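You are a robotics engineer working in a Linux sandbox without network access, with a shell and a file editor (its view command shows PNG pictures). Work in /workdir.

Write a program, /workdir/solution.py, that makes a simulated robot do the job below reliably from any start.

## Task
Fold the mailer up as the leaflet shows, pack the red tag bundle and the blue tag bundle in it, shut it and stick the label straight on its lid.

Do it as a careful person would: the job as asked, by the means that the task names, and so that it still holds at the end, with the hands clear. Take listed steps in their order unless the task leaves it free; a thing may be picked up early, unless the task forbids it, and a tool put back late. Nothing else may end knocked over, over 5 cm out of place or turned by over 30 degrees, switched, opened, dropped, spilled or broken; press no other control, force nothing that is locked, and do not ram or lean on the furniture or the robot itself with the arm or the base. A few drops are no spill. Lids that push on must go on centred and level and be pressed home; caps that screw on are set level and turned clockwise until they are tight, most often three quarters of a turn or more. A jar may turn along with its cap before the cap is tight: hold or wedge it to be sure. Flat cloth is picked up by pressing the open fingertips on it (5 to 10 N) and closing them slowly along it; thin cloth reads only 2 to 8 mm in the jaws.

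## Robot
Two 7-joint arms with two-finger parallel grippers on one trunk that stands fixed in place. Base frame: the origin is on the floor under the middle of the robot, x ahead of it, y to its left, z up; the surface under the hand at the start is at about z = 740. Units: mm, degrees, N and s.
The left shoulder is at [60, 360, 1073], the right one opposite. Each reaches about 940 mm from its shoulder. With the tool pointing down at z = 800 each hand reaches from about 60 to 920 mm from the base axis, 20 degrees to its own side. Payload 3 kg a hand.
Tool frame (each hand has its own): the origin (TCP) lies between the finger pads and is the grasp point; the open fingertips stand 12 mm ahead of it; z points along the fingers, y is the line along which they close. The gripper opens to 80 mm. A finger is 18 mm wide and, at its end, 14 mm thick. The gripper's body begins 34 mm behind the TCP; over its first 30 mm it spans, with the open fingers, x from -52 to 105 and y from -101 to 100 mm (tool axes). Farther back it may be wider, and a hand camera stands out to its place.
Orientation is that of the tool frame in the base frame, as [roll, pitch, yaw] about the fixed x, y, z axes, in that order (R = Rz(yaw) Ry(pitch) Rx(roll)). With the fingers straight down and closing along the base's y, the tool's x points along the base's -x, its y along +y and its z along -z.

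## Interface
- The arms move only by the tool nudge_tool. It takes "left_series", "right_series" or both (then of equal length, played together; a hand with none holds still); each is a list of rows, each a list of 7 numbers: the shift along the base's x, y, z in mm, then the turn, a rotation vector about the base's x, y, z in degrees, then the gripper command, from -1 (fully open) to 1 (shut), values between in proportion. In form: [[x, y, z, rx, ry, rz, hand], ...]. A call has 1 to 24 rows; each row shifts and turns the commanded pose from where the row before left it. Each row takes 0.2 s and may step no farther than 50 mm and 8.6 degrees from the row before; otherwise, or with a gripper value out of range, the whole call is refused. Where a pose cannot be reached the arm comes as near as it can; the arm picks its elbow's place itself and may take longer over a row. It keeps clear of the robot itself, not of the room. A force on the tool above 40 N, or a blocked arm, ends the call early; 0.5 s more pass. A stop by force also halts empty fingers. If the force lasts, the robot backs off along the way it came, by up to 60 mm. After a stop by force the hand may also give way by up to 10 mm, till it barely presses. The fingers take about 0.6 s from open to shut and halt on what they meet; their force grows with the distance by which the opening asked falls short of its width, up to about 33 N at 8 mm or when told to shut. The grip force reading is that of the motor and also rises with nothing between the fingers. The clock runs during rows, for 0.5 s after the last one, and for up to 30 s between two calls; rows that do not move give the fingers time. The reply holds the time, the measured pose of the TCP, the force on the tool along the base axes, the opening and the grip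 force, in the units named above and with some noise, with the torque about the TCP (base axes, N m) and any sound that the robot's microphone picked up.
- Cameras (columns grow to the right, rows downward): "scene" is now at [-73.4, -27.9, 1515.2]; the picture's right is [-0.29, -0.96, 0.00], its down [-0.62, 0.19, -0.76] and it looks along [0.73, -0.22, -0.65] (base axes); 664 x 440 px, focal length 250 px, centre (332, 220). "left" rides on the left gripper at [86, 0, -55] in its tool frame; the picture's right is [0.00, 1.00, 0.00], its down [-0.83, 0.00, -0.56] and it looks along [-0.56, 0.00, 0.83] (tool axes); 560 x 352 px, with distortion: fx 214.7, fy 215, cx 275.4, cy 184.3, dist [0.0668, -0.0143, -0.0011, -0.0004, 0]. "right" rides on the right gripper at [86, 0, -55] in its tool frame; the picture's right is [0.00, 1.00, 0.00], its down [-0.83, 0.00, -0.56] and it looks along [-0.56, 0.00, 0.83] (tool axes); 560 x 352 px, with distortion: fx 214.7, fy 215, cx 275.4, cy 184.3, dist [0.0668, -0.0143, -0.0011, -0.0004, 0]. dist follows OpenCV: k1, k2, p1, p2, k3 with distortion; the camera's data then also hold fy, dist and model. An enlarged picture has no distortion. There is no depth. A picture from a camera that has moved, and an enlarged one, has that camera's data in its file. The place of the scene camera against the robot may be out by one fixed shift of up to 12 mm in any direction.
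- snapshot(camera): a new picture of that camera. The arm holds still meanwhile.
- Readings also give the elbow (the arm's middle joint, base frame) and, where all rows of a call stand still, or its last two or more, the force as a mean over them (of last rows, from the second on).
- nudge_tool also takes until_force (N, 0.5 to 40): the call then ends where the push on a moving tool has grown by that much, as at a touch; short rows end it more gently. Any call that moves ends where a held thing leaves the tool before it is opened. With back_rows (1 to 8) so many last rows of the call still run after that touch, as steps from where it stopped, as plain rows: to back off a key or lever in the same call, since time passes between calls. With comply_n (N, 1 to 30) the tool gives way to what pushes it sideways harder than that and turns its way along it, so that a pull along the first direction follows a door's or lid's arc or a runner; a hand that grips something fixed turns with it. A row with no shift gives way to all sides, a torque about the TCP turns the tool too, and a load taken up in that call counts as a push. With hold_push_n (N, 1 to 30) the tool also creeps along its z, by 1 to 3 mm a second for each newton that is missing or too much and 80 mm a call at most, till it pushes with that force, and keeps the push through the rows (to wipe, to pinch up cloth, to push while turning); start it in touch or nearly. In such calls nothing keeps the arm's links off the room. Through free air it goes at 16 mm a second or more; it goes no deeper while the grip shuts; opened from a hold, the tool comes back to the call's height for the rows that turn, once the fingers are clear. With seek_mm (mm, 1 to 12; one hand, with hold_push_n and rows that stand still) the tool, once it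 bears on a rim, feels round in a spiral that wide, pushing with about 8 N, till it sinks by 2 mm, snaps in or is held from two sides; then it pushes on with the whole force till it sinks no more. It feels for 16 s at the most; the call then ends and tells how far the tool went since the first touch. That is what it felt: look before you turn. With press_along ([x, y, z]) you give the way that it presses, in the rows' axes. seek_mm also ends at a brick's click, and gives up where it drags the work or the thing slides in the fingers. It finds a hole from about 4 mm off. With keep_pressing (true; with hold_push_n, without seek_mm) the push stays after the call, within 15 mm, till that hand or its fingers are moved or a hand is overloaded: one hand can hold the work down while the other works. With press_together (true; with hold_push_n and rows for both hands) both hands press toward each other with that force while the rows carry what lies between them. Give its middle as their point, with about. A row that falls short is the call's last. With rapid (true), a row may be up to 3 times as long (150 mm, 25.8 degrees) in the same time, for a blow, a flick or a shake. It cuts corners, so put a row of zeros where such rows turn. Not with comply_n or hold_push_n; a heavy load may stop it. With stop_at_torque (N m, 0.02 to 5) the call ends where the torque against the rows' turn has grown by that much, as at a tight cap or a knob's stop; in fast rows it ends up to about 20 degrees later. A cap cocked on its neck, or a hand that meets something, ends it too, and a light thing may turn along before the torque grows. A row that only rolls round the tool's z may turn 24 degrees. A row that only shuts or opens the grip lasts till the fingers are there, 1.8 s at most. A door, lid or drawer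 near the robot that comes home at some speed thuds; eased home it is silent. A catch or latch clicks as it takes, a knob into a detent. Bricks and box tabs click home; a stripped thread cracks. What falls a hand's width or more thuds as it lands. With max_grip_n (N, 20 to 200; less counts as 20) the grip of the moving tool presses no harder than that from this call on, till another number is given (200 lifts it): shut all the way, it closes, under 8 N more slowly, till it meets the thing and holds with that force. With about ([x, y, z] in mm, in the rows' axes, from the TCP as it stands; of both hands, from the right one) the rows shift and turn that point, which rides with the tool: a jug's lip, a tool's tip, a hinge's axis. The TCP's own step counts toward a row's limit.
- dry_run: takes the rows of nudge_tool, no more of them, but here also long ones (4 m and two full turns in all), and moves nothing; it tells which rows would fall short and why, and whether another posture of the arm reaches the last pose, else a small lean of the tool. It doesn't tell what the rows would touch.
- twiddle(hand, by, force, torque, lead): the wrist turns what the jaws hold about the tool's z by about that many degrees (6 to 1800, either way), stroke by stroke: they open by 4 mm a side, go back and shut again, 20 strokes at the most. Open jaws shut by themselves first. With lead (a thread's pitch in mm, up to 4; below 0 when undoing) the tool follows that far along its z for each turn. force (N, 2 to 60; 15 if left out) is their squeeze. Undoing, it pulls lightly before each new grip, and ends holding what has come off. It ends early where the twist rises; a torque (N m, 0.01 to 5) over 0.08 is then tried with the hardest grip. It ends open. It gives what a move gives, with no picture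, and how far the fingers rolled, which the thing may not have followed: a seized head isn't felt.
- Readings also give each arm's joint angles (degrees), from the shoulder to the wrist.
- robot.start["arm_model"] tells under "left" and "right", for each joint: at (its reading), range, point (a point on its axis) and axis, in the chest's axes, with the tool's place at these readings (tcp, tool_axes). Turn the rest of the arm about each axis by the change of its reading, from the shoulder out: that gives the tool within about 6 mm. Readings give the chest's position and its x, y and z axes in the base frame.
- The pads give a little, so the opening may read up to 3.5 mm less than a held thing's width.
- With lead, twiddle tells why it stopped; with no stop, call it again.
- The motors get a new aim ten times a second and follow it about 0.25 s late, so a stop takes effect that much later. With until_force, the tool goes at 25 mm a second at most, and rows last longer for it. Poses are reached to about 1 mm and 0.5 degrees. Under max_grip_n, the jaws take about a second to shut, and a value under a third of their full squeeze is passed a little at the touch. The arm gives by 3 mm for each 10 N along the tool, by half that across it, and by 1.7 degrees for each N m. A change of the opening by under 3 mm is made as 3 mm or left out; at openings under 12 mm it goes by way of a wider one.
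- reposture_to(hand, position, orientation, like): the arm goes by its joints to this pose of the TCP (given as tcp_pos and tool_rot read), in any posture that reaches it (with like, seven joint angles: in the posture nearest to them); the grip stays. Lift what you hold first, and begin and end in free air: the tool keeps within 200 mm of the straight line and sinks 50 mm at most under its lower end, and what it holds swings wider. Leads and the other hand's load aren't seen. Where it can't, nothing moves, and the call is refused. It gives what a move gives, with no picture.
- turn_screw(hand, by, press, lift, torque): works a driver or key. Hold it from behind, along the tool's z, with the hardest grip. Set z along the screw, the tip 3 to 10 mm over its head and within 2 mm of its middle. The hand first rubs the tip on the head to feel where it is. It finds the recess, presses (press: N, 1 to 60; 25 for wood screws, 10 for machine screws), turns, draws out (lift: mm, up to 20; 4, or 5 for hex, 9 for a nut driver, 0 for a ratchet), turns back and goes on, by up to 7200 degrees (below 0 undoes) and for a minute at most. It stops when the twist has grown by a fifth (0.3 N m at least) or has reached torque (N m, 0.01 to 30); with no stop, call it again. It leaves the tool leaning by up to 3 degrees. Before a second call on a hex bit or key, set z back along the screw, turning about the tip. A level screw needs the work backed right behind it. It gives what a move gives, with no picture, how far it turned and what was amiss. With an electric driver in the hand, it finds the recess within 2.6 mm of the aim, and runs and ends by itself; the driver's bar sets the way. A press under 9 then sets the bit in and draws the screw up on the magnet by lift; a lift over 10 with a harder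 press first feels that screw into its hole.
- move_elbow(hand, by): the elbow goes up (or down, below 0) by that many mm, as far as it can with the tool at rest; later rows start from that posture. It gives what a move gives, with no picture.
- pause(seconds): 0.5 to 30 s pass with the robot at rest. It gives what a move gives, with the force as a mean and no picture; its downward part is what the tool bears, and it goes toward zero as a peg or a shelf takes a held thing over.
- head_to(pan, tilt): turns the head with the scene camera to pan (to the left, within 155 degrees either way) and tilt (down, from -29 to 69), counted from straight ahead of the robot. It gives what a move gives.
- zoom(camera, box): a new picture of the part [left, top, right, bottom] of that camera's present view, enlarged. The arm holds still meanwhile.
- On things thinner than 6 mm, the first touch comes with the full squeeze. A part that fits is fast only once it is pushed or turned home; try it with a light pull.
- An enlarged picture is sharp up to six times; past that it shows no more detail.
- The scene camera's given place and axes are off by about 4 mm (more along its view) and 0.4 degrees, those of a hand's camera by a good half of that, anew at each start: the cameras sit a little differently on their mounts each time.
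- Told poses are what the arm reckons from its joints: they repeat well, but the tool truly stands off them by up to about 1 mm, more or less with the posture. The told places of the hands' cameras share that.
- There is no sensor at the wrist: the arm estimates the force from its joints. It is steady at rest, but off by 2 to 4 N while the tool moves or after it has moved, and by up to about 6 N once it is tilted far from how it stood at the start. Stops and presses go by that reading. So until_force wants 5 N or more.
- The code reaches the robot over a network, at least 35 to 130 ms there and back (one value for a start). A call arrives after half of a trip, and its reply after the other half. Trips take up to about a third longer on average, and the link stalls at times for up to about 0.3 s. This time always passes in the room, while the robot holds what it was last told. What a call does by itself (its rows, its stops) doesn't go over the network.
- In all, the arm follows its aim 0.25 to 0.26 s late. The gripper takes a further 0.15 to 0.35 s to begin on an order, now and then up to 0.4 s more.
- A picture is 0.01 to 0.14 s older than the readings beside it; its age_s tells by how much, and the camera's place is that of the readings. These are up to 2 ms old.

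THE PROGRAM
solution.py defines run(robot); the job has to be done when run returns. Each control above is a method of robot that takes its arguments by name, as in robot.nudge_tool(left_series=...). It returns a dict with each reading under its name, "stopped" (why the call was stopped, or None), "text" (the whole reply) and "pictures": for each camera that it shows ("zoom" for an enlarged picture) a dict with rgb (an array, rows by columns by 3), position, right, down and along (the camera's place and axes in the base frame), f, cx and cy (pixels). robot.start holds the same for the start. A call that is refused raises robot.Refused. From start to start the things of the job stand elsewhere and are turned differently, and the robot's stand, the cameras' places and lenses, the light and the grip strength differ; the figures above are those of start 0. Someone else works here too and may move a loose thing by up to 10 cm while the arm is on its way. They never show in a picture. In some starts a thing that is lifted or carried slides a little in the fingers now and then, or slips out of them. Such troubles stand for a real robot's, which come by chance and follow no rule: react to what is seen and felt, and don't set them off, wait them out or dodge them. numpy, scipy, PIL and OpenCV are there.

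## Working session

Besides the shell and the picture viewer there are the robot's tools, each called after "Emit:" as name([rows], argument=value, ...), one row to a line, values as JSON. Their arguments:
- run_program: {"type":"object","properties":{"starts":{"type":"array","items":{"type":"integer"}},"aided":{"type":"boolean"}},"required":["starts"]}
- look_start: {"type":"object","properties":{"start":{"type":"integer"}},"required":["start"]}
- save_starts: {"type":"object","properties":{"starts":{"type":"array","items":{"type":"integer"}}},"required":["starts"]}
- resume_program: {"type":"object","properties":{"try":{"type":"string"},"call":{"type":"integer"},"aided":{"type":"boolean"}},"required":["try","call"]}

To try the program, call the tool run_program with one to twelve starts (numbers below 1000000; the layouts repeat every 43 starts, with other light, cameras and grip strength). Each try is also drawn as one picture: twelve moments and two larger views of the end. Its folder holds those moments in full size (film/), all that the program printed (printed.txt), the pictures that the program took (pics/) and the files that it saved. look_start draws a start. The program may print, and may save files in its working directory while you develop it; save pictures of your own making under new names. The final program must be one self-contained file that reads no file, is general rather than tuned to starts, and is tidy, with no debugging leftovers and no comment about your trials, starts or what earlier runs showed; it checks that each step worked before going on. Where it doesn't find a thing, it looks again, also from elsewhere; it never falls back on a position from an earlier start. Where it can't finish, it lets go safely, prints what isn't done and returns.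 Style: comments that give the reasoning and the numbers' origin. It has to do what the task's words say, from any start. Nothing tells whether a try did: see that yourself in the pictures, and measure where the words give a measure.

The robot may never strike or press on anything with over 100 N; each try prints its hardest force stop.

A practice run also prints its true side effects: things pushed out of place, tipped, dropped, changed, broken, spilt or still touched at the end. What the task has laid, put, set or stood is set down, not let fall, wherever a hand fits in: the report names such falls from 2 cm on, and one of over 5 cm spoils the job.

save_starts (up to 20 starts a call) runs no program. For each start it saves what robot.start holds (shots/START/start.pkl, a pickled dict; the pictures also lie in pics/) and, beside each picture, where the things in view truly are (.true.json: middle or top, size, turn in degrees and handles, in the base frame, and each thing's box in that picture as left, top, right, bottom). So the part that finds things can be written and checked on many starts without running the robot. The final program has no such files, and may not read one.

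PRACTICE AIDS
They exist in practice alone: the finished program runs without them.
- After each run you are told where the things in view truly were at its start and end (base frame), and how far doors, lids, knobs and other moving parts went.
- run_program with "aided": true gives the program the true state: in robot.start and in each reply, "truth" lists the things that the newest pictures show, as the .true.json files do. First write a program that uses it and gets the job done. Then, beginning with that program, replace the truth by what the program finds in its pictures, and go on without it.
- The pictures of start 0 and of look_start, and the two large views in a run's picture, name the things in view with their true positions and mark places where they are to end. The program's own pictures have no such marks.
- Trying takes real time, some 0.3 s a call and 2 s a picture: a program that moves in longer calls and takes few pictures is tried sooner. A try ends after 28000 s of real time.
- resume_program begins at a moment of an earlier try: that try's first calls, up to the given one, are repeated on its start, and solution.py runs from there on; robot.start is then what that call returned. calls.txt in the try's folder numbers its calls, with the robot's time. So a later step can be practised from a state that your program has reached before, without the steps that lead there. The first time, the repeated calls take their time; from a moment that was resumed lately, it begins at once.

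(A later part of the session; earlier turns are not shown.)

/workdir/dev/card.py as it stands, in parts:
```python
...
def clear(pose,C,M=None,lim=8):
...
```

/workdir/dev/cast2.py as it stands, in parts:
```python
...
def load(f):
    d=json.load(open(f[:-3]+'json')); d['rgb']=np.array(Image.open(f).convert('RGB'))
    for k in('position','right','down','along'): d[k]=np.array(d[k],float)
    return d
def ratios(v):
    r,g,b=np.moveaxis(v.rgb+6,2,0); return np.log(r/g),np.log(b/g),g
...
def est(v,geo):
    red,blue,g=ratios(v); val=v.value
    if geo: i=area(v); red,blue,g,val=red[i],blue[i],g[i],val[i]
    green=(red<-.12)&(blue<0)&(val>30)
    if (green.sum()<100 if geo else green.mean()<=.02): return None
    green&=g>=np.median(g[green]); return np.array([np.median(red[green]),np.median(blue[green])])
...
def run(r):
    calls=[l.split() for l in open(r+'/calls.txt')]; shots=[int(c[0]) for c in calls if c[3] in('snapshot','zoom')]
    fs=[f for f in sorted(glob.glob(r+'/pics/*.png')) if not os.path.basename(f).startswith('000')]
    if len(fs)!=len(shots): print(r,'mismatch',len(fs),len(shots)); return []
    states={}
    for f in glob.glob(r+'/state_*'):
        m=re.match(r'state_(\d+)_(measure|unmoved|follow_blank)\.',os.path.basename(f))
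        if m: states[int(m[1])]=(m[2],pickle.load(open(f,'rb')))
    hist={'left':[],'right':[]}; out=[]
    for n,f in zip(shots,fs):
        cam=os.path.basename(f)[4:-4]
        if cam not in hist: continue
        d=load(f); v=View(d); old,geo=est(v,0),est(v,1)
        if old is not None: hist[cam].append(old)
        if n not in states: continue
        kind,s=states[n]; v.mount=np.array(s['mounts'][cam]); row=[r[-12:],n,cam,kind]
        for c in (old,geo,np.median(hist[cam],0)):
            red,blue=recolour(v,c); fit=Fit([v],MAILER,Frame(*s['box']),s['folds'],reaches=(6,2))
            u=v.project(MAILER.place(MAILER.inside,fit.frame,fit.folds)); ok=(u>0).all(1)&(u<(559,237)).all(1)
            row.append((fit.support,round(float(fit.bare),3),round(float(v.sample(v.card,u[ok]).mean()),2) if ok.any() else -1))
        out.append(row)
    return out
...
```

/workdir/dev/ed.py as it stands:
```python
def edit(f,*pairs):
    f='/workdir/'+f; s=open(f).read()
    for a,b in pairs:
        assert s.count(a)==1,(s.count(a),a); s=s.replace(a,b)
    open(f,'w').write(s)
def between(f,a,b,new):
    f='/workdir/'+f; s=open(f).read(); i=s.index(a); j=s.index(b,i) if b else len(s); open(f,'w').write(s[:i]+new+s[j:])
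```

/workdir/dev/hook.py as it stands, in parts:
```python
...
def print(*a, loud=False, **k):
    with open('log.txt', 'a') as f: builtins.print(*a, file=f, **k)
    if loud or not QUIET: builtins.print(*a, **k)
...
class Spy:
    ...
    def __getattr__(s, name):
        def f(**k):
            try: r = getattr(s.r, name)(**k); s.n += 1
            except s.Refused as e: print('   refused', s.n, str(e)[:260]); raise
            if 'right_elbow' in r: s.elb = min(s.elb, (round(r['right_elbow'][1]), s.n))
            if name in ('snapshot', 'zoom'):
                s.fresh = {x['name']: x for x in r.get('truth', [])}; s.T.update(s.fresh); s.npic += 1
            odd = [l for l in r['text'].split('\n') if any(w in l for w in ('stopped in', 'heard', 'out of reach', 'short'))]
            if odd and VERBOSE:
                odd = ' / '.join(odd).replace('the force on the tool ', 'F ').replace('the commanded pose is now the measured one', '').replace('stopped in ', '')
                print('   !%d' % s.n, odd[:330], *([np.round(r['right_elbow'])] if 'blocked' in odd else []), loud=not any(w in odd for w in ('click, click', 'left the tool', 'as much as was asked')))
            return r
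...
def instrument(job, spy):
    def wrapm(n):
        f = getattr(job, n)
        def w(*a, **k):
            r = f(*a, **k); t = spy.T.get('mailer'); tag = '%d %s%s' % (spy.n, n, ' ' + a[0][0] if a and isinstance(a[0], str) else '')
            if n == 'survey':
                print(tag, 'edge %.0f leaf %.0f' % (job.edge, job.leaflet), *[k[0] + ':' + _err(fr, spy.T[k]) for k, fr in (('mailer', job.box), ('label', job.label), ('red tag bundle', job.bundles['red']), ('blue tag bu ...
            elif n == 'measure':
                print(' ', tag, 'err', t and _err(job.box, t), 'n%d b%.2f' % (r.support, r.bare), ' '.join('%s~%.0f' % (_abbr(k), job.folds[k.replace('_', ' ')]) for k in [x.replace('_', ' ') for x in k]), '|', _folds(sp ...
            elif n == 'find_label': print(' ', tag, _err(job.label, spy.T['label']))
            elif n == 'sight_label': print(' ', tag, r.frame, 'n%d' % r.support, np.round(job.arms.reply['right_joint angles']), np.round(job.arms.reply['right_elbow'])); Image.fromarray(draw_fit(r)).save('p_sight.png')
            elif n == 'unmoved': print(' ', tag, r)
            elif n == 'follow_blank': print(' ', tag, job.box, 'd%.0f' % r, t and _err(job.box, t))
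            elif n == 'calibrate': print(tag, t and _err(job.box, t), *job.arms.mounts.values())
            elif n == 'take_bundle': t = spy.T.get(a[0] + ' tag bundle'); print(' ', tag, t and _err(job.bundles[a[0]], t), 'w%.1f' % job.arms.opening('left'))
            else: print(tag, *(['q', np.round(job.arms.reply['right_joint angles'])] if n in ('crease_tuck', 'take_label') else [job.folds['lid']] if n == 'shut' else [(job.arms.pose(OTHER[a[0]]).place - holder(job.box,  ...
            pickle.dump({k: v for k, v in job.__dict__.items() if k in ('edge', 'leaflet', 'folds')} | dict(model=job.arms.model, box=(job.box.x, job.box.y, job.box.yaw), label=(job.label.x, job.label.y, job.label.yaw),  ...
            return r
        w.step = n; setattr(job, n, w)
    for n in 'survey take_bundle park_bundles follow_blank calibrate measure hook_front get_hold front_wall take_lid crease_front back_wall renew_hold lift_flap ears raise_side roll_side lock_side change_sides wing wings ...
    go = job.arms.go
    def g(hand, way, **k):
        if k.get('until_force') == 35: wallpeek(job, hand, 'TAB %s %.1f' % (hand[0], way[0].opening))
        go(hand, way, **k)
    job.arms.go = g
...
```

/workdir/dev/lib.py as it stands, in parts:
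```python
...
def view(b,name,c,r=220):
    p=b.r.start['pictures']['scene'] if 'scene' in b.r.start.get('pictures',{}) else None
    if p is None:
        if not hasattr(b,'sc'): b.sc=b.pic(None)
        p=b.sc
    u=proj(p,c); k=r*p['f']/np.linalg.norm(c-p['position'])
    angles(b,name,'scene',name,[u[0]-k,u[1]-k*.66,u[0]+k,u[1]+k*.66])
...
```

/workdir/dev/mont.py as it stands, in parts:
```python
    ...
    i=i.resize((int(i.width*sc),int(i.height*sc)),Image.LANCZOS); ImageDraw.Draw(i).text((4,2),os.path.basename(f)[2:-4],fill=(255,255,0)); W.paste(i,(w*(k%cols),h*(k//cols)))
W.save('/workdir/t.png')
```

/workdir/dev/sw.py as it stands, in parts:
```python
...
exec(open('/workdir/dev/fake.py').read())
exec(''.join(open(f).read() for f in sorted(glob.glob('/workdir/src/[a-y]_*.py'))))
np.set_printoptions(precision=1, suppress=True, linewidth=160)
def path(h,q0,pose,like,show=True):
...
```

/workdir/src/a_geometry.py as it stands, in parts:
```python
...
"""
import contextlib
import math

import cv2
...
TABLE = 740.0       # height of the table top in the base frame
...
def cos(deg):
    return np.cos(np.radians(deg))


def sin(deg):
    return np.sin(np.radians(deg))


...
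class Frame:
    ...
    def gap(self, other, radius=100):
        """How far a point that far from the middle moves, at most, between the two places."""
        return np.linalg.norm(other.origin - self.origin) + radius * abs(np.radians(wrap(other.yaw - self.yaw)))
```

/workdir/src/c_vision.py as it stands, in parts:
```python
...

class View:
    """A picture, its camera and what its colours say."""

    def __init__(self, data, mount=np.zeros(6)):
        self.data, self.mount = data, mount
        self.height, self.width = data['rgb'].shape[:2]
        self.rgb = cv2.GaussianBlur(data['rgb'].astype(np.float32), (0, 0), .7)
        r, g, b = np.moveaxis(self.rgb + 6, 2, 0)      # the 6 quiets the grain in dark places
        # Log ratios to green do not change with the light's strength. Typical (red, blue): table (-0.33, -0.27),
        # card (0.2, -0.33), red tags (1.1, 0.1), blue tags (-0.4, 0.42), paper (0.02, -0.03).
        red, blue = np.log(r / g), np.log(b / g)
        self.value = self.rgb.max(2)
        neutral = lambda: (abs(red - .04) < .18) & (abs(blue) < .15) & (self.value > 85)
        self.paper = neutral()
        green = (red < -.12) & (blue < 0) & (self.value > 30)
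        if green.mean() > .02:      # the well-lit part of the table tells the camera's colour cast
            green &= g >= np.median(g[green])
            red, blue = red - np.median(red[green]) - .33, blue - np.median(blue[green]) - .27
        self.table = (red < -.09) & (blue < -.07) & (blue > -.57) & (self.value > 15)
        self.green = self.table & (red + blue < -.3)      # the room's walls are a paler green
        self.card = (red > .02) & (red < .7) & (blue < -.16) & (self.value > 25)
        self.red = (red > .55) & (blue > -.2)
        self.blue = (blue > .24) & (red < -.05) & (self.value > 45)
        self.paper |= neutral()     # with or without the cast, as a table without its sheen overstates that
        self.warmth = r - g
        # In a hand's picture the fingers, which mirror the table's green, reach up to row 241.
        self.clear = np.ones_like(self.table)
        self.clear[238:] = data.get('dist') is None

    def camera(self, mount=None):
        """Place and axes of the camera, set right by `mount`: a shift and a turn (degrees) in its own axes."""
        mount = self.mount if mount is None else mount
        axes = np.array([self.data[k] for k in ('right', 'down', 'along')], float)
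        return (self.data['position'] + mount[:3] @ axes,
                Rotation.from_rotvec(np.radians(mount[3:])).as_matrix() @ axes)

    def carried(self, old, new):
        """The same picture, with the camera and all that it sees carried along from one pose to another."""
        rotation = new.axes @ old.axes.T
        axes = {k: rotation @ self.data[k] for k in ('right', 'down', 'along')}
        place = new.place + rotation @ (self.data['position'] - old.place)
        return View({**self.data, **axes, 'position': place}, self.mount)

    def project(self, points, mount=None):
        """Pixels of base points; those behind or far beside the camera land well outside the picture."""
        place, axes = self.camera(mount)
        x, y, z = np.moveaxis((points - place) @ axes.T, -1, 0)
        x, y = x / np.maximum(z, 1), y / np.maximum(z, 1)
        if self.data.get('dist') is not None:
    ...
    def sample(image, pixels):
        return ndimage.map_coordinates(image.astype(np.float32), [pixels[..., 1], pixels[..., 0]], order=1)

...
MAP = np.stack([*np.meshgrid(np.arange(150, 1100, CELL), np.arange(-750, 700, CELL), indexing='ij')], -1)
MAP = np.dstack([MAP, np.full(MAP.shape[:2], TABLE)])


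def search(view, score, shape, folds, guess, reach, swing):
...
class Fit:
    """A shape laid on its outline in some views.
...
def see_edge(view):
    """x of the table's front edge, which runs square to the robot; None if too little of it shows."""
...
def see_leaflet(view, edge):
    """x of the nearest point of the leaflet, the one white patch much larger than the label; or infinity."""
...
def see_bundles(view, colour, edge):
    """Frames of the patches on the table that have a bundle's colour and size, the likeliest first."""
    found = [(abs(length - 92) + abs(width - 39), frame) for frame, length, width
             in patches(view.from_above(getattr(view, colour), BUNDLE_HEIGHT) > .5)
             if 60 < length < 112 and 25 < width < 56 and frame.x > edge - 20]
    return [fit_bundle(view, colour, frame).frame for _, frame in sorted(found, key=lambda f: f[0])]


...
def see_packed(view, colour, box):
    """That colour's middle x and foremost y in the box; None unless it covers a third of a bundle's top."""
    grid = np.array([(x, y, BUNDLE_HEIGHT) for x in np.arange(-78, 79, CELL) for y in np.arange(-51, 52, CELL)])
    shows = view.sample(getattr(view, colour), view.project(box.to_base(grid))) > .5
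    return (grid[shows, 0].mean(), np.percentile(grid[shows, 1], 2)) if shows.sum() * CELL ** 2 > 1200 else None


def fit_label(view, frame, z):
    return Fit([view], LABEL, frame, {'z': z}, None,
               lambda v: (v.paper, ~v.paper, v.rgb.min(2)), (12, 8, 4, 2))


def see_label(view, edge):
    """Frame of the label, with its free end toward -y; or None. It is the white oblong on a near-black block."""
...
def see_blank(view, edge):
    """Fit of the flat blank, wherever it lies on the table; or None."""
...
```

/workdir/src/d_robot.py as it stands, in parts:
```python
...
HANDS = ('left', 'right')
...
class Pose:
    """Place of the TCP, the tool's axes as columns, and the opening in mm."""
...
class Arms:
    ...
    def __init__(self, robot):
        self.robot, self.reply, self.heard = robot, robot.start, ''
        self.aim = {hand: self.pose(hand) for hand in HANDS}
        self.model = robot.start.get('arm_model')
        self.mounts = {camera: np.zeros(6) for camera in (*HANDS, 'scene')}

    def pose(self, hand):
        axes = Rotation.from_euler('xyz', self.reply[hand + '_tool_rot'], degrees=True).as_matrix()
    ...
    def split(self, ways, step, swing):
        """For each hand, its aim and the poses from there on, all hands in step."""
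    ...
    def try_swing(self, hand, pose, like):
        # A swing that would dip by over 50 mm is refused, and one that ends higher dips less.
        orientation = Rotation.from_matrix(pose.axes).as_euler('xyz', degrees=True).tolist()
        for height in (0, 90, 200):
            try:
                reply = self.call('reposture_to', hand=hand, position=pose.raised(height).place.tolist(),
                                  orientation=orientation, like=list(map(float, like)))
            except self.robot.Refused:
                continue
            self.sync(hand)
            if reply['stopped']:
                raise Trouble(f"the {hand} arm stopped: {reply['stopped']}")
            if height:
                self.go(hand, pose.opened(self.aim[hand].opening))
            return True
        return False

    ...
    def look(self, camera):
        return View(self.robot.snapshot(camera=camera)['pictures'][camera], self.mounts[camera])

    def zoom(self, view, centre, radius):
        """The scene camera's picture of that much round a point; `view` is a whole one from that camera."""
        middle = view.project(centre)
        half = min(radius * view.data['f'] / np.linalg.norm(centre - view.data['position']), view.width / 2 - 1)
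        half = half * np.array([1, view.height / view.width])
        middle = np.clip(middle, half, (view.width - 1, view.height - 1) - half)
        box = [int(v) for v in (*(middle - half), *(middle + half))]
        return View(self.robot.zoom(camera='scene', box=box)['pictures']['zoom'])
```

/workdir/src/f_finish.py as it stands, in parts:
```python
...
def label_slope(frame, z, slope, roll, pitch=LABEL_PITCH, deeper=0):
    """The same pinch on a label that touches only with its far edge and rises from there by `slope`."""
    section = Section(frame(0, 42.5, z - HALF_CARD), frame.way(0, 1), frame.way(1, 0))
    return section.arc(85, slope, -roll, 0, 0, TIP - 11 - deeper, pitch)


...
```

```bash
cd /workdir; python3 - <<'P'
import pickle,numpy as np
R=pickle.load(open('/tmp/cast2.pkl','rb'))
S=np.array([[x[0] for x in r[4:]] for r in R],float); B=np.array([[x[1] for x in r[4:]] for r in R]); C=np.array([[x[2] for x in r[4:]] for r in R])
rel=S/np.maximum(S.max(1,keepdims=True),1)
for k,n in enumerate(('old','geo','median')):
    print(n,'rel support pct',np.percentile(rel[:,k],[0,.5,1,5,50]).round(2),'bare max',np.sort(B[:,k])[-4:],'card mean',C[:,k][C[:,k]>=0].mean().round(3), 'card low',np.percentile((C[:,k]-C.max(1)),[0,1,5]).round(2))
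for i in np.argsort(rel.min(1))[:22]: print(R[i])
print('lowest support'); 
for i in np.argsort(S[:,2])[:14]: print(R[i])
P
```

```text
old rel support pct [0.81 0.87 0.91 0.96 1.  ] bare max [0.029 0.03  0.038 0.043] card mean 0.96 card low [-0.03 -0.02 -0.01]
geo rel support pct [0.7  0.84 0.89 0.95 1.  ] bare max [0.031 0.039 0.042 0.044] card mean 0.958 card low [-0.04 -0.03 -0.01]
median rel support pct [0.68 0.85 0.89 0.96 1.  ] bare max [0.03  0.03  0.036 0.043] card mean 0.959 card low [-0.04 -0.02 -0.01]
['218_start308', 287, 'right', 'measure', (179, 0.0, 0.94), (126, 0.0, 0.95), (121, 0.0, 0.94)]
['218_start308', 265, 'right', 'measure', (178, 0.0, 1.0), (139, 0.0, 0.99), (136, 0.0, 1.0)]
['219_start290', 260, 'left', 'unmoved', (195, 0.0, 0.95), (216, 0.0, 0.96), (168, 0.0, 0.95)]
['218_start286', 206, 'left', 'measure', (100, 0.0, 1.0), (124, 0.0, 1.0), (124, 0.0, 1.0)]
['218_start277', 227, 'left', 'unmoved', (102, 0.0, 0.91), (109, 0.0, 0.9), (126, 0.0, 0.88)]
['218_start308', 34, 'right', 'follow_blank', (103, 0.009, 0.97), (126, 0.009, 0.97), (103, 0.009, 0.97)]
['218_start269', 147, 'right', 'unmoved', (191, 0.0, 0.93), (189, 0.0, 0.93), (229, 0.0, 0.94)]
['218_start308', 225, 'left', 'unmoved', (180, 0.0, 0.96), (151, 0.0, 0.98), (182, 0.0, 0.96)]
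['218_start279', 277, 'right', 'measure', (300, 0.0, 0.96), (256, 0.0, 0.94), (304, 0.0, 0.95)]
['219_start289', 306, 'right', 'measure', (175, 0.0, 0.97), (148, 0.0, 0.96), (167, 0.0, 0.96)]
['214_start173', 227, 'left', 'unmoved', (222, 0.0, 0.99), (243, 0.0, 0.99), (206, 0.0, 0.98)]
['218_start277', 295, 'right', 'measure', (172, 0.0, 0.99), (159, 0.0, 0.98), (148, 0.0, 0.98)]
['216_start262', 32, 'right', 'follow_blank', (82, 0.03, 0.94), (95, 0.042, 0.93), (82, 0.03, 0.94)]
['216_start268', 180, 'right', 'unmoved', (156, 0.005, 0.79), (171, 0.006, 0.78), (151, 0.004, 0.81)]
['218_start279', 218, 'right', 'measure', (104, 0.0, 1.0), (92, 0.0, 1.0), (95, 0.0, 1.0)]
['216_start263', 154, 'right', 'unmoved', (215, 0.0, 0.85), (227, 0.0, 0.84), (201, 0.0, 0.85)]
['216_start262', 230, 'left', 'unmoved', (174, 0.0, 0.91), (180, 0.0, 0.92), (160, 0.0, 0.89)]
['219_start289', 244, 'left', 'unmoved', (151, 0.0, 0.96), (156, 0.0, 0.96), (139, 0.0, 0.93)]
['218_start277', 230, 'right', 'measure', (139, 0.0, 1.0), (124, 0.0, 1.0), (131, 0.0, 1.0)]
['219_start318', 148, 'right', 'measure', (207, 0.0, 1.0), (185, 0.0, 1.0), (198, 0.0, 1.0)]
['219_start289', 284, 'right', 'measure', (191, 0.0, 1.0), (171, 0.0, 0.99), (177, 0.0, 0.99)]
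['218_start277', 317, 'right', 'measure', (193, 0.0, 0.94), (173, 0.0, 0.93), (180, 0.0, 0.93)]
lowest support
['218_start308', 289, 'left', 'measure', (55, 0.0, 0.85), (55, 0.0, 0.85), (55, 0.0, 0.85)]
['219_start297', 54, 'right', 'follow_blank', (64, 0.038, 0.94), (65, 0.039, 0.94), (64, 0.036, 0.94)]
['218_start277', 319, 'left', 'measure', (65, 0.0, 0.89), (67, 0.0, 0.89), (65, 0.0, 0.89)]
['219_start290', 60, 'right', 'follow_blank', (68, 0.002, 1.0), (68, 0.002, 1.0), (68, 0.002, 1.0)]
['216_start262', 50, 'right', 'follow_blank', (69, 0.012, 0.97), (73, 0.014, 0.96), (69, 0.012, 0.97)]
['219_start289', 308, 'left', 'measure', (71, 0.001, 0.9), (71, 0.0, 0.9), (71, 0.0, 0.9)]
['218_start308', 355, 'right', 'unmoved', (77, 0.0, 1.0), (78, 0.0, 1.0), (72, 0.0, 1.0)]
['219_start297', 47, 'right', 'follow_blank', (72, 0.043, 0.93), (72, 0.044, 0.92), (72, 0.043, 0.93)]
['216_start262', 40, 'right', 'follow_blank', (72, 0.015, 0.96), (72, 0.015, 0.96), (72, 0.01, 0.96)]
['218_start277', 297, 'left', 'measure', (75, 0.0, 0.9), (76, 0.0, 0.9), (73, 0.0, 0.9)]
['218_start308', 267, 'left', 'measure', (75, 0.0, 0.88), (75, 0.0, 0.86), (74, 0.0, 0.88)]
['216_start262', 43, 'right', 'follow_blank', (75, 0.017, 0.96), (73, 0.018, 0.96), (75, 0.017, 0.96)]
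['216_start268', 92, 'right', 'unmoved', (80, 0.005, 0.98), (80, 0.005, 0.98), (80, 0.005, 0.98)]
['216_start262', 372, 'right', 'unmoved', (80, 0.0, 0.99), (78, 0.0, 0.99), (81, 0.0, 0.99)]
```

```bash
cd /workdir; cat > dev/cast3.py <<'P'
import sys; sys.path.insert(0,'/workdir/dev')
from cast2 import *
def run(r):
    out=[]
    for f in sorted(glob.glob(r+'/pics/*.png')):
        b=os.path.basename(f)
        if b.startswith('000'): continue
        v=View(load(f)); out.append((r.split('/')[-1],int(b[:3]),b[4:-4],est(v,0),est(v,1)))
    return out
if __name__=='__main__':
    from multiprocessing import Pool
    rs=sorted(r for k in [*range(196,220),223,224] for r in glob.glob(f'/workdir/runs/{k}_*'))
    with Pool(2) as p: res=p.map(run,rs)
    pickle.dump(res,open('/tmp/cast3.pkl','wb')); print(len(res))
P
time OMP_NUM_THREADS=1 python3 dev/cast3.py; python3 - <<'P'
import pickle,numpy as np
np.set_printoptions(precision=2,suppress=True,linewidth=170)
R=pickle.load(open('/tmp/cast3.pkl','rb')); meds=[]; bad=[]; first=[]; z=[]; badg=[]
for run in R:
    if len(run)<30: continue
    for cam in ('left','right'):
        L=[x for x in run if x[2]==cam and x[3] is not None]
        m=np.median([x[4] for x in L if x[4] is not None],0); meds.append(m)
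        first.append((round(float(abs(L[0][3]-m).max()),2),L[0][:3]))
        bad+=[(round(float((x[3]-m)[0]),2),x[:3],x[3],x[4],m) for x in L if (x[3]-m)[0]>.08]
        badg+=[(round(float((x[4]-m)[0]),2),x[:3],x[4],m) for x in L if x[4] is not None and (x[4]-m)[0]>.06]
    z+=[(round(float(abs(x[3]-x[4]).max()),2),x[:3],x[3],x[4]) for x in run if x[2] not in('left','right','scene')]
meds=np.array(meds); print(len(meds),'median range',meds.min(0),meds.max(0),meds.mean(0))
print('first',sorted(first)[-4:])
print(len(bad)); [print(b) for b in sorted(bad,key=lambda b:-b[0])[:14]]
print('geo',len(badg)); [print(b) for b in sorted(badg,key=lambda b:-b[0])[:6]]
print('zoom'); [print(b) for b in sorted(z,key=lambda b:-b[0])[:8]]
P
```

```text
66
real	0m42.727s
user	1m16.790s
sys	0m1.398s
numpy/_core/fromnumeric.py:3860: RuntimeWarning: Mean of empty slice.
  return _methods._mean(a, axis=axis, dtype=dtype,
numpy/_core/_methods.py:144: RuntimeWarning: invalid value encountered in scalar divide
  ret = ret.dtype.type(ret / rcount)
Traceback (most recent call last):
  File "<stdin>", line 9, in <module>
IndexError: list index out of range
```

```bash
cd /workdir; python3 - <<'P'
import pickle,numpy as np
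np.set_printoptions(precision=2,suppress=True,linewidth=170)
R=pickle.load(open('/tmp/cast3.pkl','rb')); meds=[]; bad=[]; first=[]; z=[]; badg=[]
for run in R:
    if len(run)<45: continue
    for cam in ('left','right'):
        L=[x for x in run if x[2]==cam and x[3] is not None]
        if len(L)<5: continue
        m=np.median([x[4] for x in L if x[4] is not None],0); meds.append(m)
        first.append((round(float(abs(L[0][3]-m).max()),2),L[0][:3]))
        bad+=[(round(float((x[3]-m)[0]),2),x[:3],x[3],x[4],m) for x in L if (x[3]-m)[0]>.08]
        badg+=[(round(float((x[4]-m)[0]),2),x[:3],x[4],m) for x in L if x[4] is not None and (x[4]-m)[0]>.06]
    z+=[(round(float(abs(x[3]-x[4]).max()),2),x[:3],x[3],x[4]) for x in run if x[2] not in('left','right','scene')]
meds=np.array(meds); print(len(meds),'median range',meds.min(0),meds.max(0),meds.mean(0))
print('first',sorted(first)[-4:])
print(len(bad)); [print(b) for b in sorted(bad,key=lambda b:-b[0])[:16]]
print('geo',len(badg)); [print(b) for b in sorted(badg,key=lambda b:-b[0])[:6]]
print('zoom'); [print(b) for b in sorted(z,key=lambda b:-b[0])[:8]]
P
```

```text
88 median range [-0.46 -0.36] [-0.19 -0.15] [-0.29 -0.26]
first [(0.05, ('224_start506', 9, 'left')), (0.05, ('224_start507', 9, 'left')), (0.05, ('224_start508', 41, 'right')), (0.06, ('223_start502', 40, 'right'))]
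5
(0.25, ('224_start510', 366, 'right'), array([-0.16, -0.03], dtype=float32), array([-0.51, -0.26], dtype=float32), array([-0.41, -0.21], dtype=float32))
(0.25, ('224_start510', 375, 'right'), array([-0.17, -0.03], dtype=float32), array([-0.51, -0.26], dtype=float32), array([-0.41, -0.21], dtype=float32))
(0.25, ('224_start510', 383, 'right'), array([-0.17, -0.04], dtype=float32), array([-0.51, -0.26], dtype=float32), array([-0.41, -0.21], dtype=float32))
(0.21, ('224_start510', 359, 'right'), array([-0.2 , -0.07], dtype=float32), array([-0.5 , -0.27], dtype=float32), array([-0.41, -0.21], dtype=float32))
(0.1, ('224_start510', 350, 'right'), array([-0.31, -0.13], dtype=float32), array([-0.63, -0.35], dtype=float32), array([-0.41, -0.21], dtype=float32))
geo 2
(0.08, ('224_start508', 41, 'right'), array([-0.22, -0.22], dtype=float32), array([-0.3 , -0.28], dtype=float32))
(0.06, ('223_start502', 93, 'left'), array([-0.33, -0.25], dtype=float32), array([-0.39, -0.28], dtype=float32))
zoom
(0.02, ('216_start262', 5, 'zoom'), array([-0.33, -0.29], dtype=float32), array([-0.31, -0.27], dtype=float32))
(0.01, ('196_start78', 5, 'zoom'), array([-0.29, -0.19], dtype=float32), array([-0.28, -0.18], dtype=float32))
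(0.01, ('196_start79', 5, 'zoom'), array([-0.33, -0.28], dtype=float32), array([-0.32, -0.27], dtype=float32))
(0.01, ('196_start79', 322, 'zoom'), array([-0.33, -0.28], dtype=float32), array([-0.32, -0.27], dtype=float32))
(0.01, ('208_start135', 6, 'zoom'), array([-0.26, -0.35], dtype=float32), array([-0.25, -0.34], dtype=float32))
(0.01, ('208_start142', 5, 'zoom'), array([-0.26, -0.29], dtype=float32), array([-0.25, -0.29], dtype=float32))
(0.01, ('208_start153', 6, 'zoom'), array([-0.27, -0.3 ], dtype=float32), array([-0.27, -0.29], dtype=float32))
(0.01, ('208_start153', 45, 'zoom'), array([-0.27, -0.29], dtype=float32), array([-0.27, -0.29], dtype=float32))
```

```bash
cd /workdir; cat > dev/cast4.py <<'P'
import sys; sys.path.insert(0,'/workdir/dev')
from cast2 import *
CASTS=[(-.2,0),(-.2,-.1),(-.14,-.14),(-.2,.1),(.12,0),(.12,-.1),(.12,.12)]
def tint(d,c):
    return {**d,'rgb':np.clip(d['rgb']*np.exp([c[0],0,c[1]])/np.exp(max(0,*c)),0,255).astype(np.uint8)}
def deep(v,q,m):
    red,blue,g=ratios(v); green=(red<-.12)&(blue<0)&(v.value>30)
    if green.mean()<=.02: return None
    green&=red+blue<np.percentile((red+blue)[green],q)+m
    green&=g>=np.median(g[green]); return np.array([np.median(red[green]),np.median(blue[green])])
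EST={'old':lambda v:est(v,0),'geo':lambda v:est(v,1),'d25.25':lambda v:deep(v,25,.25),'d10.3':lambda v:deep(v,10,.3),'d15.25':lambda v:deep(v,15,.25)}
def run(r):
    fs=[f for f in sorted(glob.glob(r+'/pics/*.png')) if not os.path.basename(f).startswith('000') and 'scene' not in f]
    if len(fs)<45: return []
    base={}
    for cam in ('left','right','zoom'):
        e=[est(View(load(f)),1) for f in fs if cam in f[-10:]][:8]; base[cam]=np.median([x for x in e if x is not None],0)
    out=[]
    for f in fs[:4]+fs[4:-12:6]+fs[-12:]:
        cam=os.path.basename(f)[4:-4]; d=load(f); ref=est(View(d),1)
        if ref is None: continue
        for c in [None]+CASTS:
            c0=np.zeros(2) if c is None else np.array((-.29,-.26))+c-base[cam]
            v=View(tint(d,c0)); out.append((f[14:],cam,c,{k:(None if (x:=e(v)) is None else x-c0-ref) for k,e in EST.items()}))
    return out
if __name__=='__main__':
    from multiprocessing import Pool
    rs=sorted(r for k in [216,218,219,223,224] for r in glob.glob(f'/workdir/runs/{k}_*'))
    with Pool(2) as p: res=sum(p.map(run,rs),[])
    pickle.dump(res,open('/tmp/cast4.pkl','wb'))
    for cams in (('zoom',),('left','right')):
        for c in [None]+CASTS:
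            print(cams[0],c,end=': ')
            for k in EST:
                e=np.array([abs(x[3][k]).max() if x[3][k] is not None else 9 for x in res if x[1] in cams and x[2]==c]); print(k,'%.2f/%.2f(%d)'%(np.percentile(e,90),e.max(),(e>.1).sum()),end='  ')
            print(len(e))
P
time OMP_NUM_THREADS=1 python3 dev/cast4.py
```

```text
zoom None: old 0.01/0.02(0)  geo 0.00/0.00(0)  d25.25 0.03/0.07(0)  d10.3 0.14/0.19(11)  d15.25 0.14/0.17(9)  33
zoom (-0.2, 0): old 0.27/0.29(32)  geo 0.02/0.02(0)  d25.25 0.01/0.02(0)  d10.3 0.04/0.08(0)  d15.25 0.01/0.04(0)  33
zoom (-0.2, -0.1): old 0.27/0.29(32)  geo 0.02/0.02(0)  d25.25 0.01/0.02(0)  d10.3 0.03/0.08(0)  d15.25 0.02/0.05(0)  33
zoom (-0.14, -0.14): old 0.23/0.25(13)  geo 0.01/0.01(0)  d25.25 0.01/0.02(0)  d10.3 0.07/0.12(2)  d15.25 0.03/0.10(0)  33
zoom (-0.2, 0.1): old 0.02/0.03(0)  geo 0.02/0.02(0)  d25.25 0.02/0.04(0)  d10.3 0.11/0.16(4)  d15.25 0.09/0.14(3)  33
zoom (0.12, 0): old 0.02/0.02(0)  geo 0.01/0.01(0)  d25.25 0.04/0.07(0)  d10.3 0.14/0.20(15)  d15.25 0.14/0.19(12)  33
zoom (0.12, -0.1): old 0.02/0.02(0)  geo 0.01/0.02(0)  d25.25 0.04/0.07(0)  d10.3 0.14/0.18(14)  d15.25 0.13/0.16(10)  33
zoom (0.12, 0.12): old 0.02/0.02(0)  geo 0.01/0.01(0)  d25.25 0.04/0.09(0)  d10.3 0.15/0.20(16)  d15.25 0.14/0.18(13)  33
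left None: old 0.05/0.34(20)  geo 0.00/0.00(0)  d25.25 0.10/0.40(73)  d10.3 0.16/0.54(141)  d15.25 0.15/0.50(137)  711
left (-0.2, 0): old 0.35/0.59(202)  geo 0.24/0.57(100)  d25.25 0.05/0.20(39)  d10.3 0.11/0.43(81)  d15.25 0.11/0.40(75)  711
left (-0.2, -0.1): old 0.35/0.59(201)  geo 0.26/0.57(119)  d25.25 0.05/0.24(41)  d10.3 0.11/0.44(89)  d15.25 0.11/0.41(75)  711
left (-0.14, -0.14): old 0.32/0.59(131)  geo 0.12/0.56(77)  d25.25 0.06/0.23(42)  d10.3 0.12/0.48(95)  d15.25 0.12/0.46(94)  711
left (-0.2, 0.1): old 0.05/0.58(33)  geo 0.03/0.18(3)  d25.25 0.07/0.25(48)  d10.3 0.11/0.41(96)  d15.25 0.12/0.41(89)  711
left (0.12, 0): old 0.05/0.15(14)  geo 0.01/9.00(3)  d25.25 0.11/0.37(83)  d10.3 0.16/0.50(147)  d15.25 0.16/0.49(146)  711
left (0.12, -0.1): old 0.05/0.15(12)  geo 0.02/9.00(3)  d25.25 0.11/0.37(79)  d10.3 0.16/0.49(145)  d15.25 0.15/0.49(142)  711
left (0.12, 0.12): old 0.05/0.15(16)  geo 0.01/9.00(3)  d25.25 0.12/0.38(86)  d10.3 0.17/0.50(162)  d15.25 0.16/0.49(156)  711
real	1m55.564s
user	3m43.776s
sys	0m1.469s
```

```bash
cd /workdir; rm -rf dev/src_224; cp -r src dev/src_224; grep -n "View(" src/*.py dev/hook.py; python3 - <<'P'
exec(open('/workdir/dev/ed.py').read())
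between('src/c_vision.py','class View:','    def camera(self','''class View:
    """A picture, its camera and what its colours say.

    `casts` lists the colour casts found in that camera's pictures so far; this picture's is added.
    """

    def __init__(self, data, mount, casts):
        self.data, self.mount = data, mount
        self.height, self.width = data['rgb'].shape[:2]
        self.rgb = cv2.GaussianBlur(data['rgb'].astype(np.float32), (0, 0), .7)
        r, g, b = np.moveaxis(self.rgb + 6, 2, 0)      # the 6 quiets the grain in dark places
        self.value, self.warmth = self.rgb.max(2), r - g
        # In a hand's picture the fingers, which mirror the table's green, reach up to row 241.
        self.clear = np.ones_like(g, bool)
        self.clear[238:] = data.get('dist') is None
        # Log ratios to green do not change with the light's strength. Typical (red, blue): table (-0.33, -0.27),
        # card (0.2, -0.33), red tags (1.1, 0.1), blue tags (-0.4, 0.42), paper (0, -0.03).
        ratios = np.log(np.array([r, b]) / g)
        casts += self.cast(ratios)
        red, blue = ratios - np.median(casts or [(0, 0)], 0)[:, None, None]
        self.table = (red < -.09) & (blue < -.07) & (blue > -.57) & (self.value > 15)
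        self.green = self.table & (red + blue < -.3)      # the room's walls are a paler green
        self.card = (red > .02) & (red < .7) & (blue < -.16) & (self.value > 25)
        self.red = (red > .55) & (blue > -.2)
        self.blue = (blue > .24) & (red < -.05) & (self.value > 45)
        self.paper = (abs(red - .04) < .18) & (abs(blue) < .15) & (self.value > 85)

    def cast(self, ratios):
        """In a list: how far the well-lit table is off its typical colour. Empty if too little of it shows.

        Under a green cast the room's walls pass for green too, so only the work area is sampled.
        """
        spots = self.project(WORK_AREA)
        red, blue, light = (self.sample(image, spots) for image in (*ratios, self.rgb[..., 1] * self.clear))
        green = (red < -.12) & (blue < 0) & (light > 30)
        if green.sum() < 100:
            return []
        green &= light >= np.median(light[green])
        return [(np.median(red[green]) + .33, np.median(blue[green]) + .27)]

''')
edit('src/c_vision.py',
("""        axes = {k: rotation @ self.data[k] for k in ('right', 'down', 'along')}
        place = new.place + rotation @ (self.data['position'] - old.place)
        return View({**self.data, **axes, 'position': place}, self.mount)
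""","""        view = copy.copy(self)
        view.data = {**self.data, **{k: rotation @ self.data[k] for k in ('right', 'down', 'along')},
                     'position': new.place + rotation @ (self.data['position'] - old.place)}
        return view
"""),
("""MAP = np.dstack([MAP, np.full(MAP.shape[:2], TABLE)])
""","""MAP = np.dstack([MAP, np.full(MAP.shape[:2], TABLE)])
WORK_AREA = np.array([(x, y, TABLE) for x in range(150, 790, 9) for y in range(-550, 550, 9)])     # short of any wall
"""))
edit('src/a_geometry.py',("import contextlib\n","import contextlib\nimport copy\n"))
edit('src/d_robot.py',
("""        self.mounts = {camera: np.zeros(6) for camera in (*HANDS, 'scene')}
""","""        self.mounts = {camera: np.zeros(6) for camera in (*HANDS, 'scene')}
        self.casts = {camera: [] for camera in self.mounts}
"""),
("['pictures'][camera], self.mounts[camera])","['pictures'][camera], self.mounts[camera], self.casts[camera])"),
("        return View(self.robot.zoom(camera='scene', box=box)['pictures']['zoom'])","        return View(self.robot.zoom(camera='scene', box=box)['pictures']['zoom'], view.mount, self.casts['scene'])"))
P
cat > dev/cast5.py <<'P'
# replay all pictures of aided runs through the finders, old code untinted as the reference, new code under casts
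import sys; sys.path.insert(0,'/workdir/dev')
import glob,os,re,json,pickle,numpy as np
from PIL import Image
def mod(d):
    g={}
    for f in sorted(glob.glob(d+'/[a-y]_*.py')): exec(compile(open(f).read(),f,'exec'),g)
    return type('M',(),{k:staticmethod(v) if callable(v) and not isinstance(v,type) else v for k,v in g.items() if not k.startswith('__')})
O,N=mod('/workdir/dev/src_224'),mod('/workdir/src')
def load(f):
    d=json.load(open(f[:-3]+'json')); d['rgb']=np.array(Image.open(f).convert('RGB'))
    for k in('position','right','down','along'): d[k]=np.array(d[k],float)
    return d
def tint(d,c): return {**d,'rgb':np.clip(d['rgb']*np.exp([c[0],0,c[1]])/np.exp(max(0,*c)),0,255).astype(np.uint8)}
CASTS=[None,(-.2,0),(-.14,-.14),(-.16,.12),(.12,-.1),(.11,.11)]
def finders(M,v,kind,s):
    F=M.Frame; e=s['edge']; o={}
    if kind=='survey':
        o['edge']=M.see_edge(v); o['leaf']=M.see_leaflet(v,e); b=M.see_blank(v,e); o['blank']=b and b.frame; o['label']=M.see_label(v,e)
        for c in('red','blue'): o[c]=next((f for f in M.see_bundles(v,c,e) if f.y<560),None)
    elif kind=='edge': o['hedge']=M.see_edge(v)
    elif kind in('measure','unmoved','follow_blank'):
        f=M.Fit([v],M.MAILER,F(*s['box']),s['folds'],reaches=(6,2)); o[kind]=(f.support,f.bare)
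    elif kind=='fill':
        for c in('red','blue'): o['packed'+c]=M.see_packed(v,c,F(*s['box']))
    elif kind=='find_label': o['hlabel']=M.see_label(v,e)
    elif kind=='take_bundle':
        for c in('red','blue'): o['h'+c]=next((f for f in M.see_bundles(v,c,e) if f.gap(F(*s['bundles'][c]),0)<30),None)
    elif kind=='smooth_label':
        b=F(*s['box']); f=M.fit_label(v,F(*b(20.5,1.7)[:2],b.yaw),M.LID_TOP); o['stuck']=(f.support,0); o['stuckat']=f.frame
    elif kind=='sight_label':
        p,a,_=s['aim']['right']; w=v.carried(M.Pose(p,np.array(a),0),M.label_slope(F(0,0,0),0,0,90))
        f=max((M.fit_label(w,F(-40*M.sin(k),40*M.cos(k)-40,k),0) for k in(0,-18,18)),key=lambda f:f.support); o['held']=(f.support,0); o['heldat']=f.frame
    elif kind=='take_label':
        L=F(*s['label']); bed=np.array([L(x,y,75) for x in range(-20,21,5) for y in range(10,36,5)]); o['bed']=float(v.sample(v.paper,v.project(bed)).mean())
    elif kind=='check':
        f=M.fit_label(v,F(*s['label']),75); o['check']=(f.support,0); o['checkat']=f.frame
    return {k:(('F',x.x,x.y,x.yaw) if hasattr(x,'yaw') else x) for k,x in o.items()}
def run(r):
    calls=[l.split() for l in open(r+'/calls.txt')]; shots=[int(c[0]) for c in calls if c[3] in('snapshot','zoom')]
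    fs=[f for f in sorted(glob.glob(r+'/pics/*.png')) if not os.path.basename(f).startswith('000')]
    if len(fs)!=len(shots): return []
    jobs={}
    for f in sorted(glob.glob(r+'/state_*')):
        n,kind=re.match(r'state_(\d+)_(\w+)\.',os.path.basename(f)).groups(); s=pickle.load(open(f,'rb')); before=[k for k in shots if k<=int(n)]
        if kind=='survey': jobs.setdefault(shots[1],[]).append((kind,s)); jobs.setdefault(before[-1],[]).append(('edge',s))
        elif kind in('measure','unmoved','follow_blank','fill','find_label','take_bundle','smooth_label','sight_label','take_label'): jobs.setdefault(before[-1],[]).append((kind,s))
        if kind=='take_label': jobs.setdefault(before[-2],[]).append(('check',s))
    D=[load(f) for f in fs]; cams=[os.path.basename(f)[4:-4].replace('zoom','scene') for f in fs]; out={}; base={}
    for c in CASTS:
        casts={k:[] for k in set(cams)}
        for n,d,cam in zip(shots,D,cams):
            c0=(0,0) if c is None else np.array((.04,.01))+c-base[cam]
            v=N.View(tint(d,c0),np.zeros(6),casts[cam])
            for kind,s in jobs.get(n,[]):
                v.mount=np.array(s['mounts'][cam])
                if c is None:
                    for k,x in finders(O,O.View(d,v.mount),kind,s).items(): out[(r[14:],n,k)]=[x]
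                for k,x in finders(N,v,kind,s).items(): out[(r[14:],n,k)].append(x)
        if c is None: base={k:np.median(x,0) for k,x in casts.items()}
    return list(out.items())
if __name__=='__main__':
    from multiprocessing import Pool
    rs=sorted(r for k in sys.argv[1:] for r in glob.glob(f'/workdir/runs/{k}_*'))
    with Pool(2) as p: res=sum(p.map(run,rs,1),[])
    pickle.dump(res,open('/tmp/cast5.pkl','wb')); print(len(res))
P
cat > dev/cast6.py <<'P'
import pickle,numpy as np,collections
R=pickle.load(open('/tmp/cast5.pkl','rb')); G=collections.defaultdict(list)
def bad(k,a,b):
    if a is None or b is None: return (a is None)!=(b is None) and a is not None
    if isinstance(a,tuple) and a[0]=='F': return np.hypot(a[1]-b[1],a[2]-b[2])>(5 if k in('blank','label','red','blue') else 2.5) or abs((a[3]-b[3]+90)%180-90)>(5 if k in('blank','label','red','blue') else 2.5)
    if k.startswith('packed'): return abs(np.subtract(a,b)).max()>3.5
    if isinstance(a,tuple): return b[0]<.62*a[0] or b[1]>max(a[1]+.01,.028)
    if k=='bed': return b>.3
    return not(a==b or abs(a-b)<7)
for key,xs in R: G[key[2]].append((key,xs,[bad(key[2],xs[0],x) for x in xs[1:]]))
for k,L in G.items():
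    print(k,len(L),np.sum([l[2] for l in L],0))
    for key,xs,b in [l for l in L if any(l[2])][:3]: print('     ',key[:2],[x if x is None else np.round(x[1:] if isinstance(x,tuple) and x[0]=='F' else x,2).tolist() for x in [xs[0]]+[x for x,y in zip(xs[1:],b) if y][:3]],np.flatnonzero(b))
P
time OMP_NUM_THREADS=1 python3 dev/cast5.py 216 218 219; python3 dev/cast6.py
```

```text
src/c_vision.py:44:        return View({**self.data, **axes, 'position': place}, self.mount)
src/d_robot.py:231:        return View(self.robot.snapshot(camera=camera)['pictures'][camera], self.mounts[camera])
src/d_robot.py:240:        return View(self.robot.zoom(camera='scene', box=box)['pictures']['zoom'])
1136
edge 19 [0 0 0 0 0 0]
leaf 19 [0 0 0 0 0 0]
blank 19 [0 0 0 0 0 0]
label 19 [0 0 0 0 0 0]
red 19 [0 0 0 0 0 0]
blue 19 [0 0 0 0 0 0]
hedge 19 [0 0 0 0 0 0]
hred 79 [0 1 0 0 0 0]
      ('216_start265', 13) [[501.74, 279.17, 167.98], [501.97, 280.26, 170.63]] [1]
hblue 79 [ 0  1  9  2 11  4]
      ('216_start217', 13) [[605.96, 187.8, 115.65], [603.67, 186.59, 111.76], [604.13, 195.28, 118.47], [611.21, 194.5, 105.56]] [1 3 4 5]
      ('216_start217', 258) [[432.34, 380.68, 90.08], [432.35, 374.86, 90.07], [432.35, 374.87, 90.07]] [2 4]
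      ('216_start268', 27) [[681.93, 114.81, 101.12], [682.69, 111.18, 101.32], [682.69, 111.17, 101.31]] [2 4]
follow_blank 100 [0 0 0 0 0 0]
unmoved 109 [0 0 0 0 0 0]
measure 456 [0 0 0 1 0 0]
      ('216_start262', 270) [[240.0, 0.0], [145.0, 0.0]] [3]
packedred 18 [0 0 0 0 0 0]
packedblue 18 [0 0 0 0 3 0]
      ('216_start217', 275) [[-29.17, -39.0], [-28.3, -34.2]] [4]
      ('218_start273', 271) [[-29.32, -39.0], [-28.54, -30.0]] [4]
      ('219_start318', 272) [[-29.17, -36.0], [-28.84, -18.0]] [4]
hlabel 18 [0 0 0 0 0 0]
check 18 [0 0 0 0 0 0]
checkat 18 [0 0 0 0 0 0]
bed 18 [0 0 0 0 0 0]
held 18 [0 0 0 0 0 0]
heldat 18 [0 0 0 0 0 0]
stuck 18 [0 0 0 0 0 0]
stuckat 18 [0 0 0 0 0 0]
real	8m46.802s
user	15m8.503s
sys	0m26.879s
```

```bash
cd /workdir; cat > /tmp/u.py <<'P'
import sys; sys.path.insert(0,'/workdir/dev')
from cast5 import *
import cv2
rows=[]
for r,n,c in (('216_start217',13,(.12,-.1)),('219_start318',272,(.12,-.1)),('216_start268',27,(.12,-.1)),('216_start217',258,(.12,-.1))):
    r='/workdir/runs/'+r; calls=[l.split() for l in open(r+'/calls.txt')]; shots=[int(x[0]) for x in calls if x[3] in('snapshot','zoom')]
    fs=[f for f in sorted(glob.glob(r+'/pics/*.png')) if not os.path.basename(f).startswith('000')]
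    L=[]; 
    for k,f in zip(shots,fs):
        if 'left' in f[-10:] and k<=n: v0=N.View(load(f),np.zeros(6),L); d=load(f)
    base=np.median(L,0); c0=np.array((.04,.01))+c-base; L2=[]
    for k,f in zip(shots,fs):
        if 'left' in f[-10:] and k<=n: v=N.View(tint(load(f),c0),np.zeros(6),L2)
    print(r[-12:],'base',base,'c0',c0,'est',np.median(L2,0))
    for w,cast in((v0,base),(v,np.median(L2,0))):
        R,G,B=np.moveaxis(w.rgb+6,2,0); m=cv2.erode(v0.blue.astype(np.uint8),np.ones((5,5),np.uint8))>0
        print('   blue',np.percentile(np.log(B/G)[m]-cast[1],[5,25,50,95]).round(2),'red',np.percentile(np.log(R/G)[m]-cast[0],[5,50,95]).round(2),'val',np.percentile(w.value[m],[5,50,95]).round())
    ys,xs=np.nonzero(m); x,y=int(np.clip(np.median(xs),100,460)),int(np.clip(np.median(ys),80,272)); cut=lambda a:a[y-80:y+80,x-100:x+100]
    g=lambda m:np.dstack([m*255]*3).astype(np.uint8)
    rows.append(np.hstack([cut(d['rgb']),cut(g(v0.blue)),cut(v.data['rgb']),cut(g(v.blue))]))
Image.fromarray(np.vstack(rows)).save('/workdir/t.png')
P
python3 /tmp/u.py
```

```text
216_start217 base [0.01942164 0.0506404 ] c0 [ 0.14057836 -0.1406404 ] est [ 0.15601759 -0.08165216]
   blue [0.47 0.48 0.54 0.6 ] red [-1.85 -0.85 -0.62] val [ 59. 123. 150.]
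   blue [0.47 0.48 0.54 0.6 ] red [-1.85 -0.85 -0.62] val [ 44.  92. 112.]
219_start318 base [ 0.01516807 -0.05990183] c0 [ 0.14483193 -0.03009817] est [ 0.15523161 -0.08705643]
   blue [0.51 0.56 0.58 0.64] red [-0.92 -0.69 -0.48] val [50. 72. 82.]
   blue [0.51 0.56 0.57 0.64] red [-0.92 -0.7  -0.48] val [41. 60. 69.]
216_start268 base [0.04735073 0.02652544] c0 [ 0.11264927 -0.11652544] est [ 0.15783712 -0.08122551]
   blue [0.51 0.53 0.54 0.58] red [-1.19 -1.02 -0.78] val [ 80.  88. 101.]
   blue [0.5  0.53 0.54 0.58] red [-1.2  -1.02 -0.78] val [63. 69. 80.]
216_start217 base [0.00542644 0.04836389] c0 [ 0.15457356 -0.13836389] est [ 0.15657324 -0.07961628]
   blue [0.51 0.56 0.59 0.61] red [-1.86 -1.44 -0.76] val [ 63. 133. 157.]
   blue [0.51 0.56 0.58 0.61] red [-1.88 -1.46 -0.76] val [ 47.  99. 117.]
```

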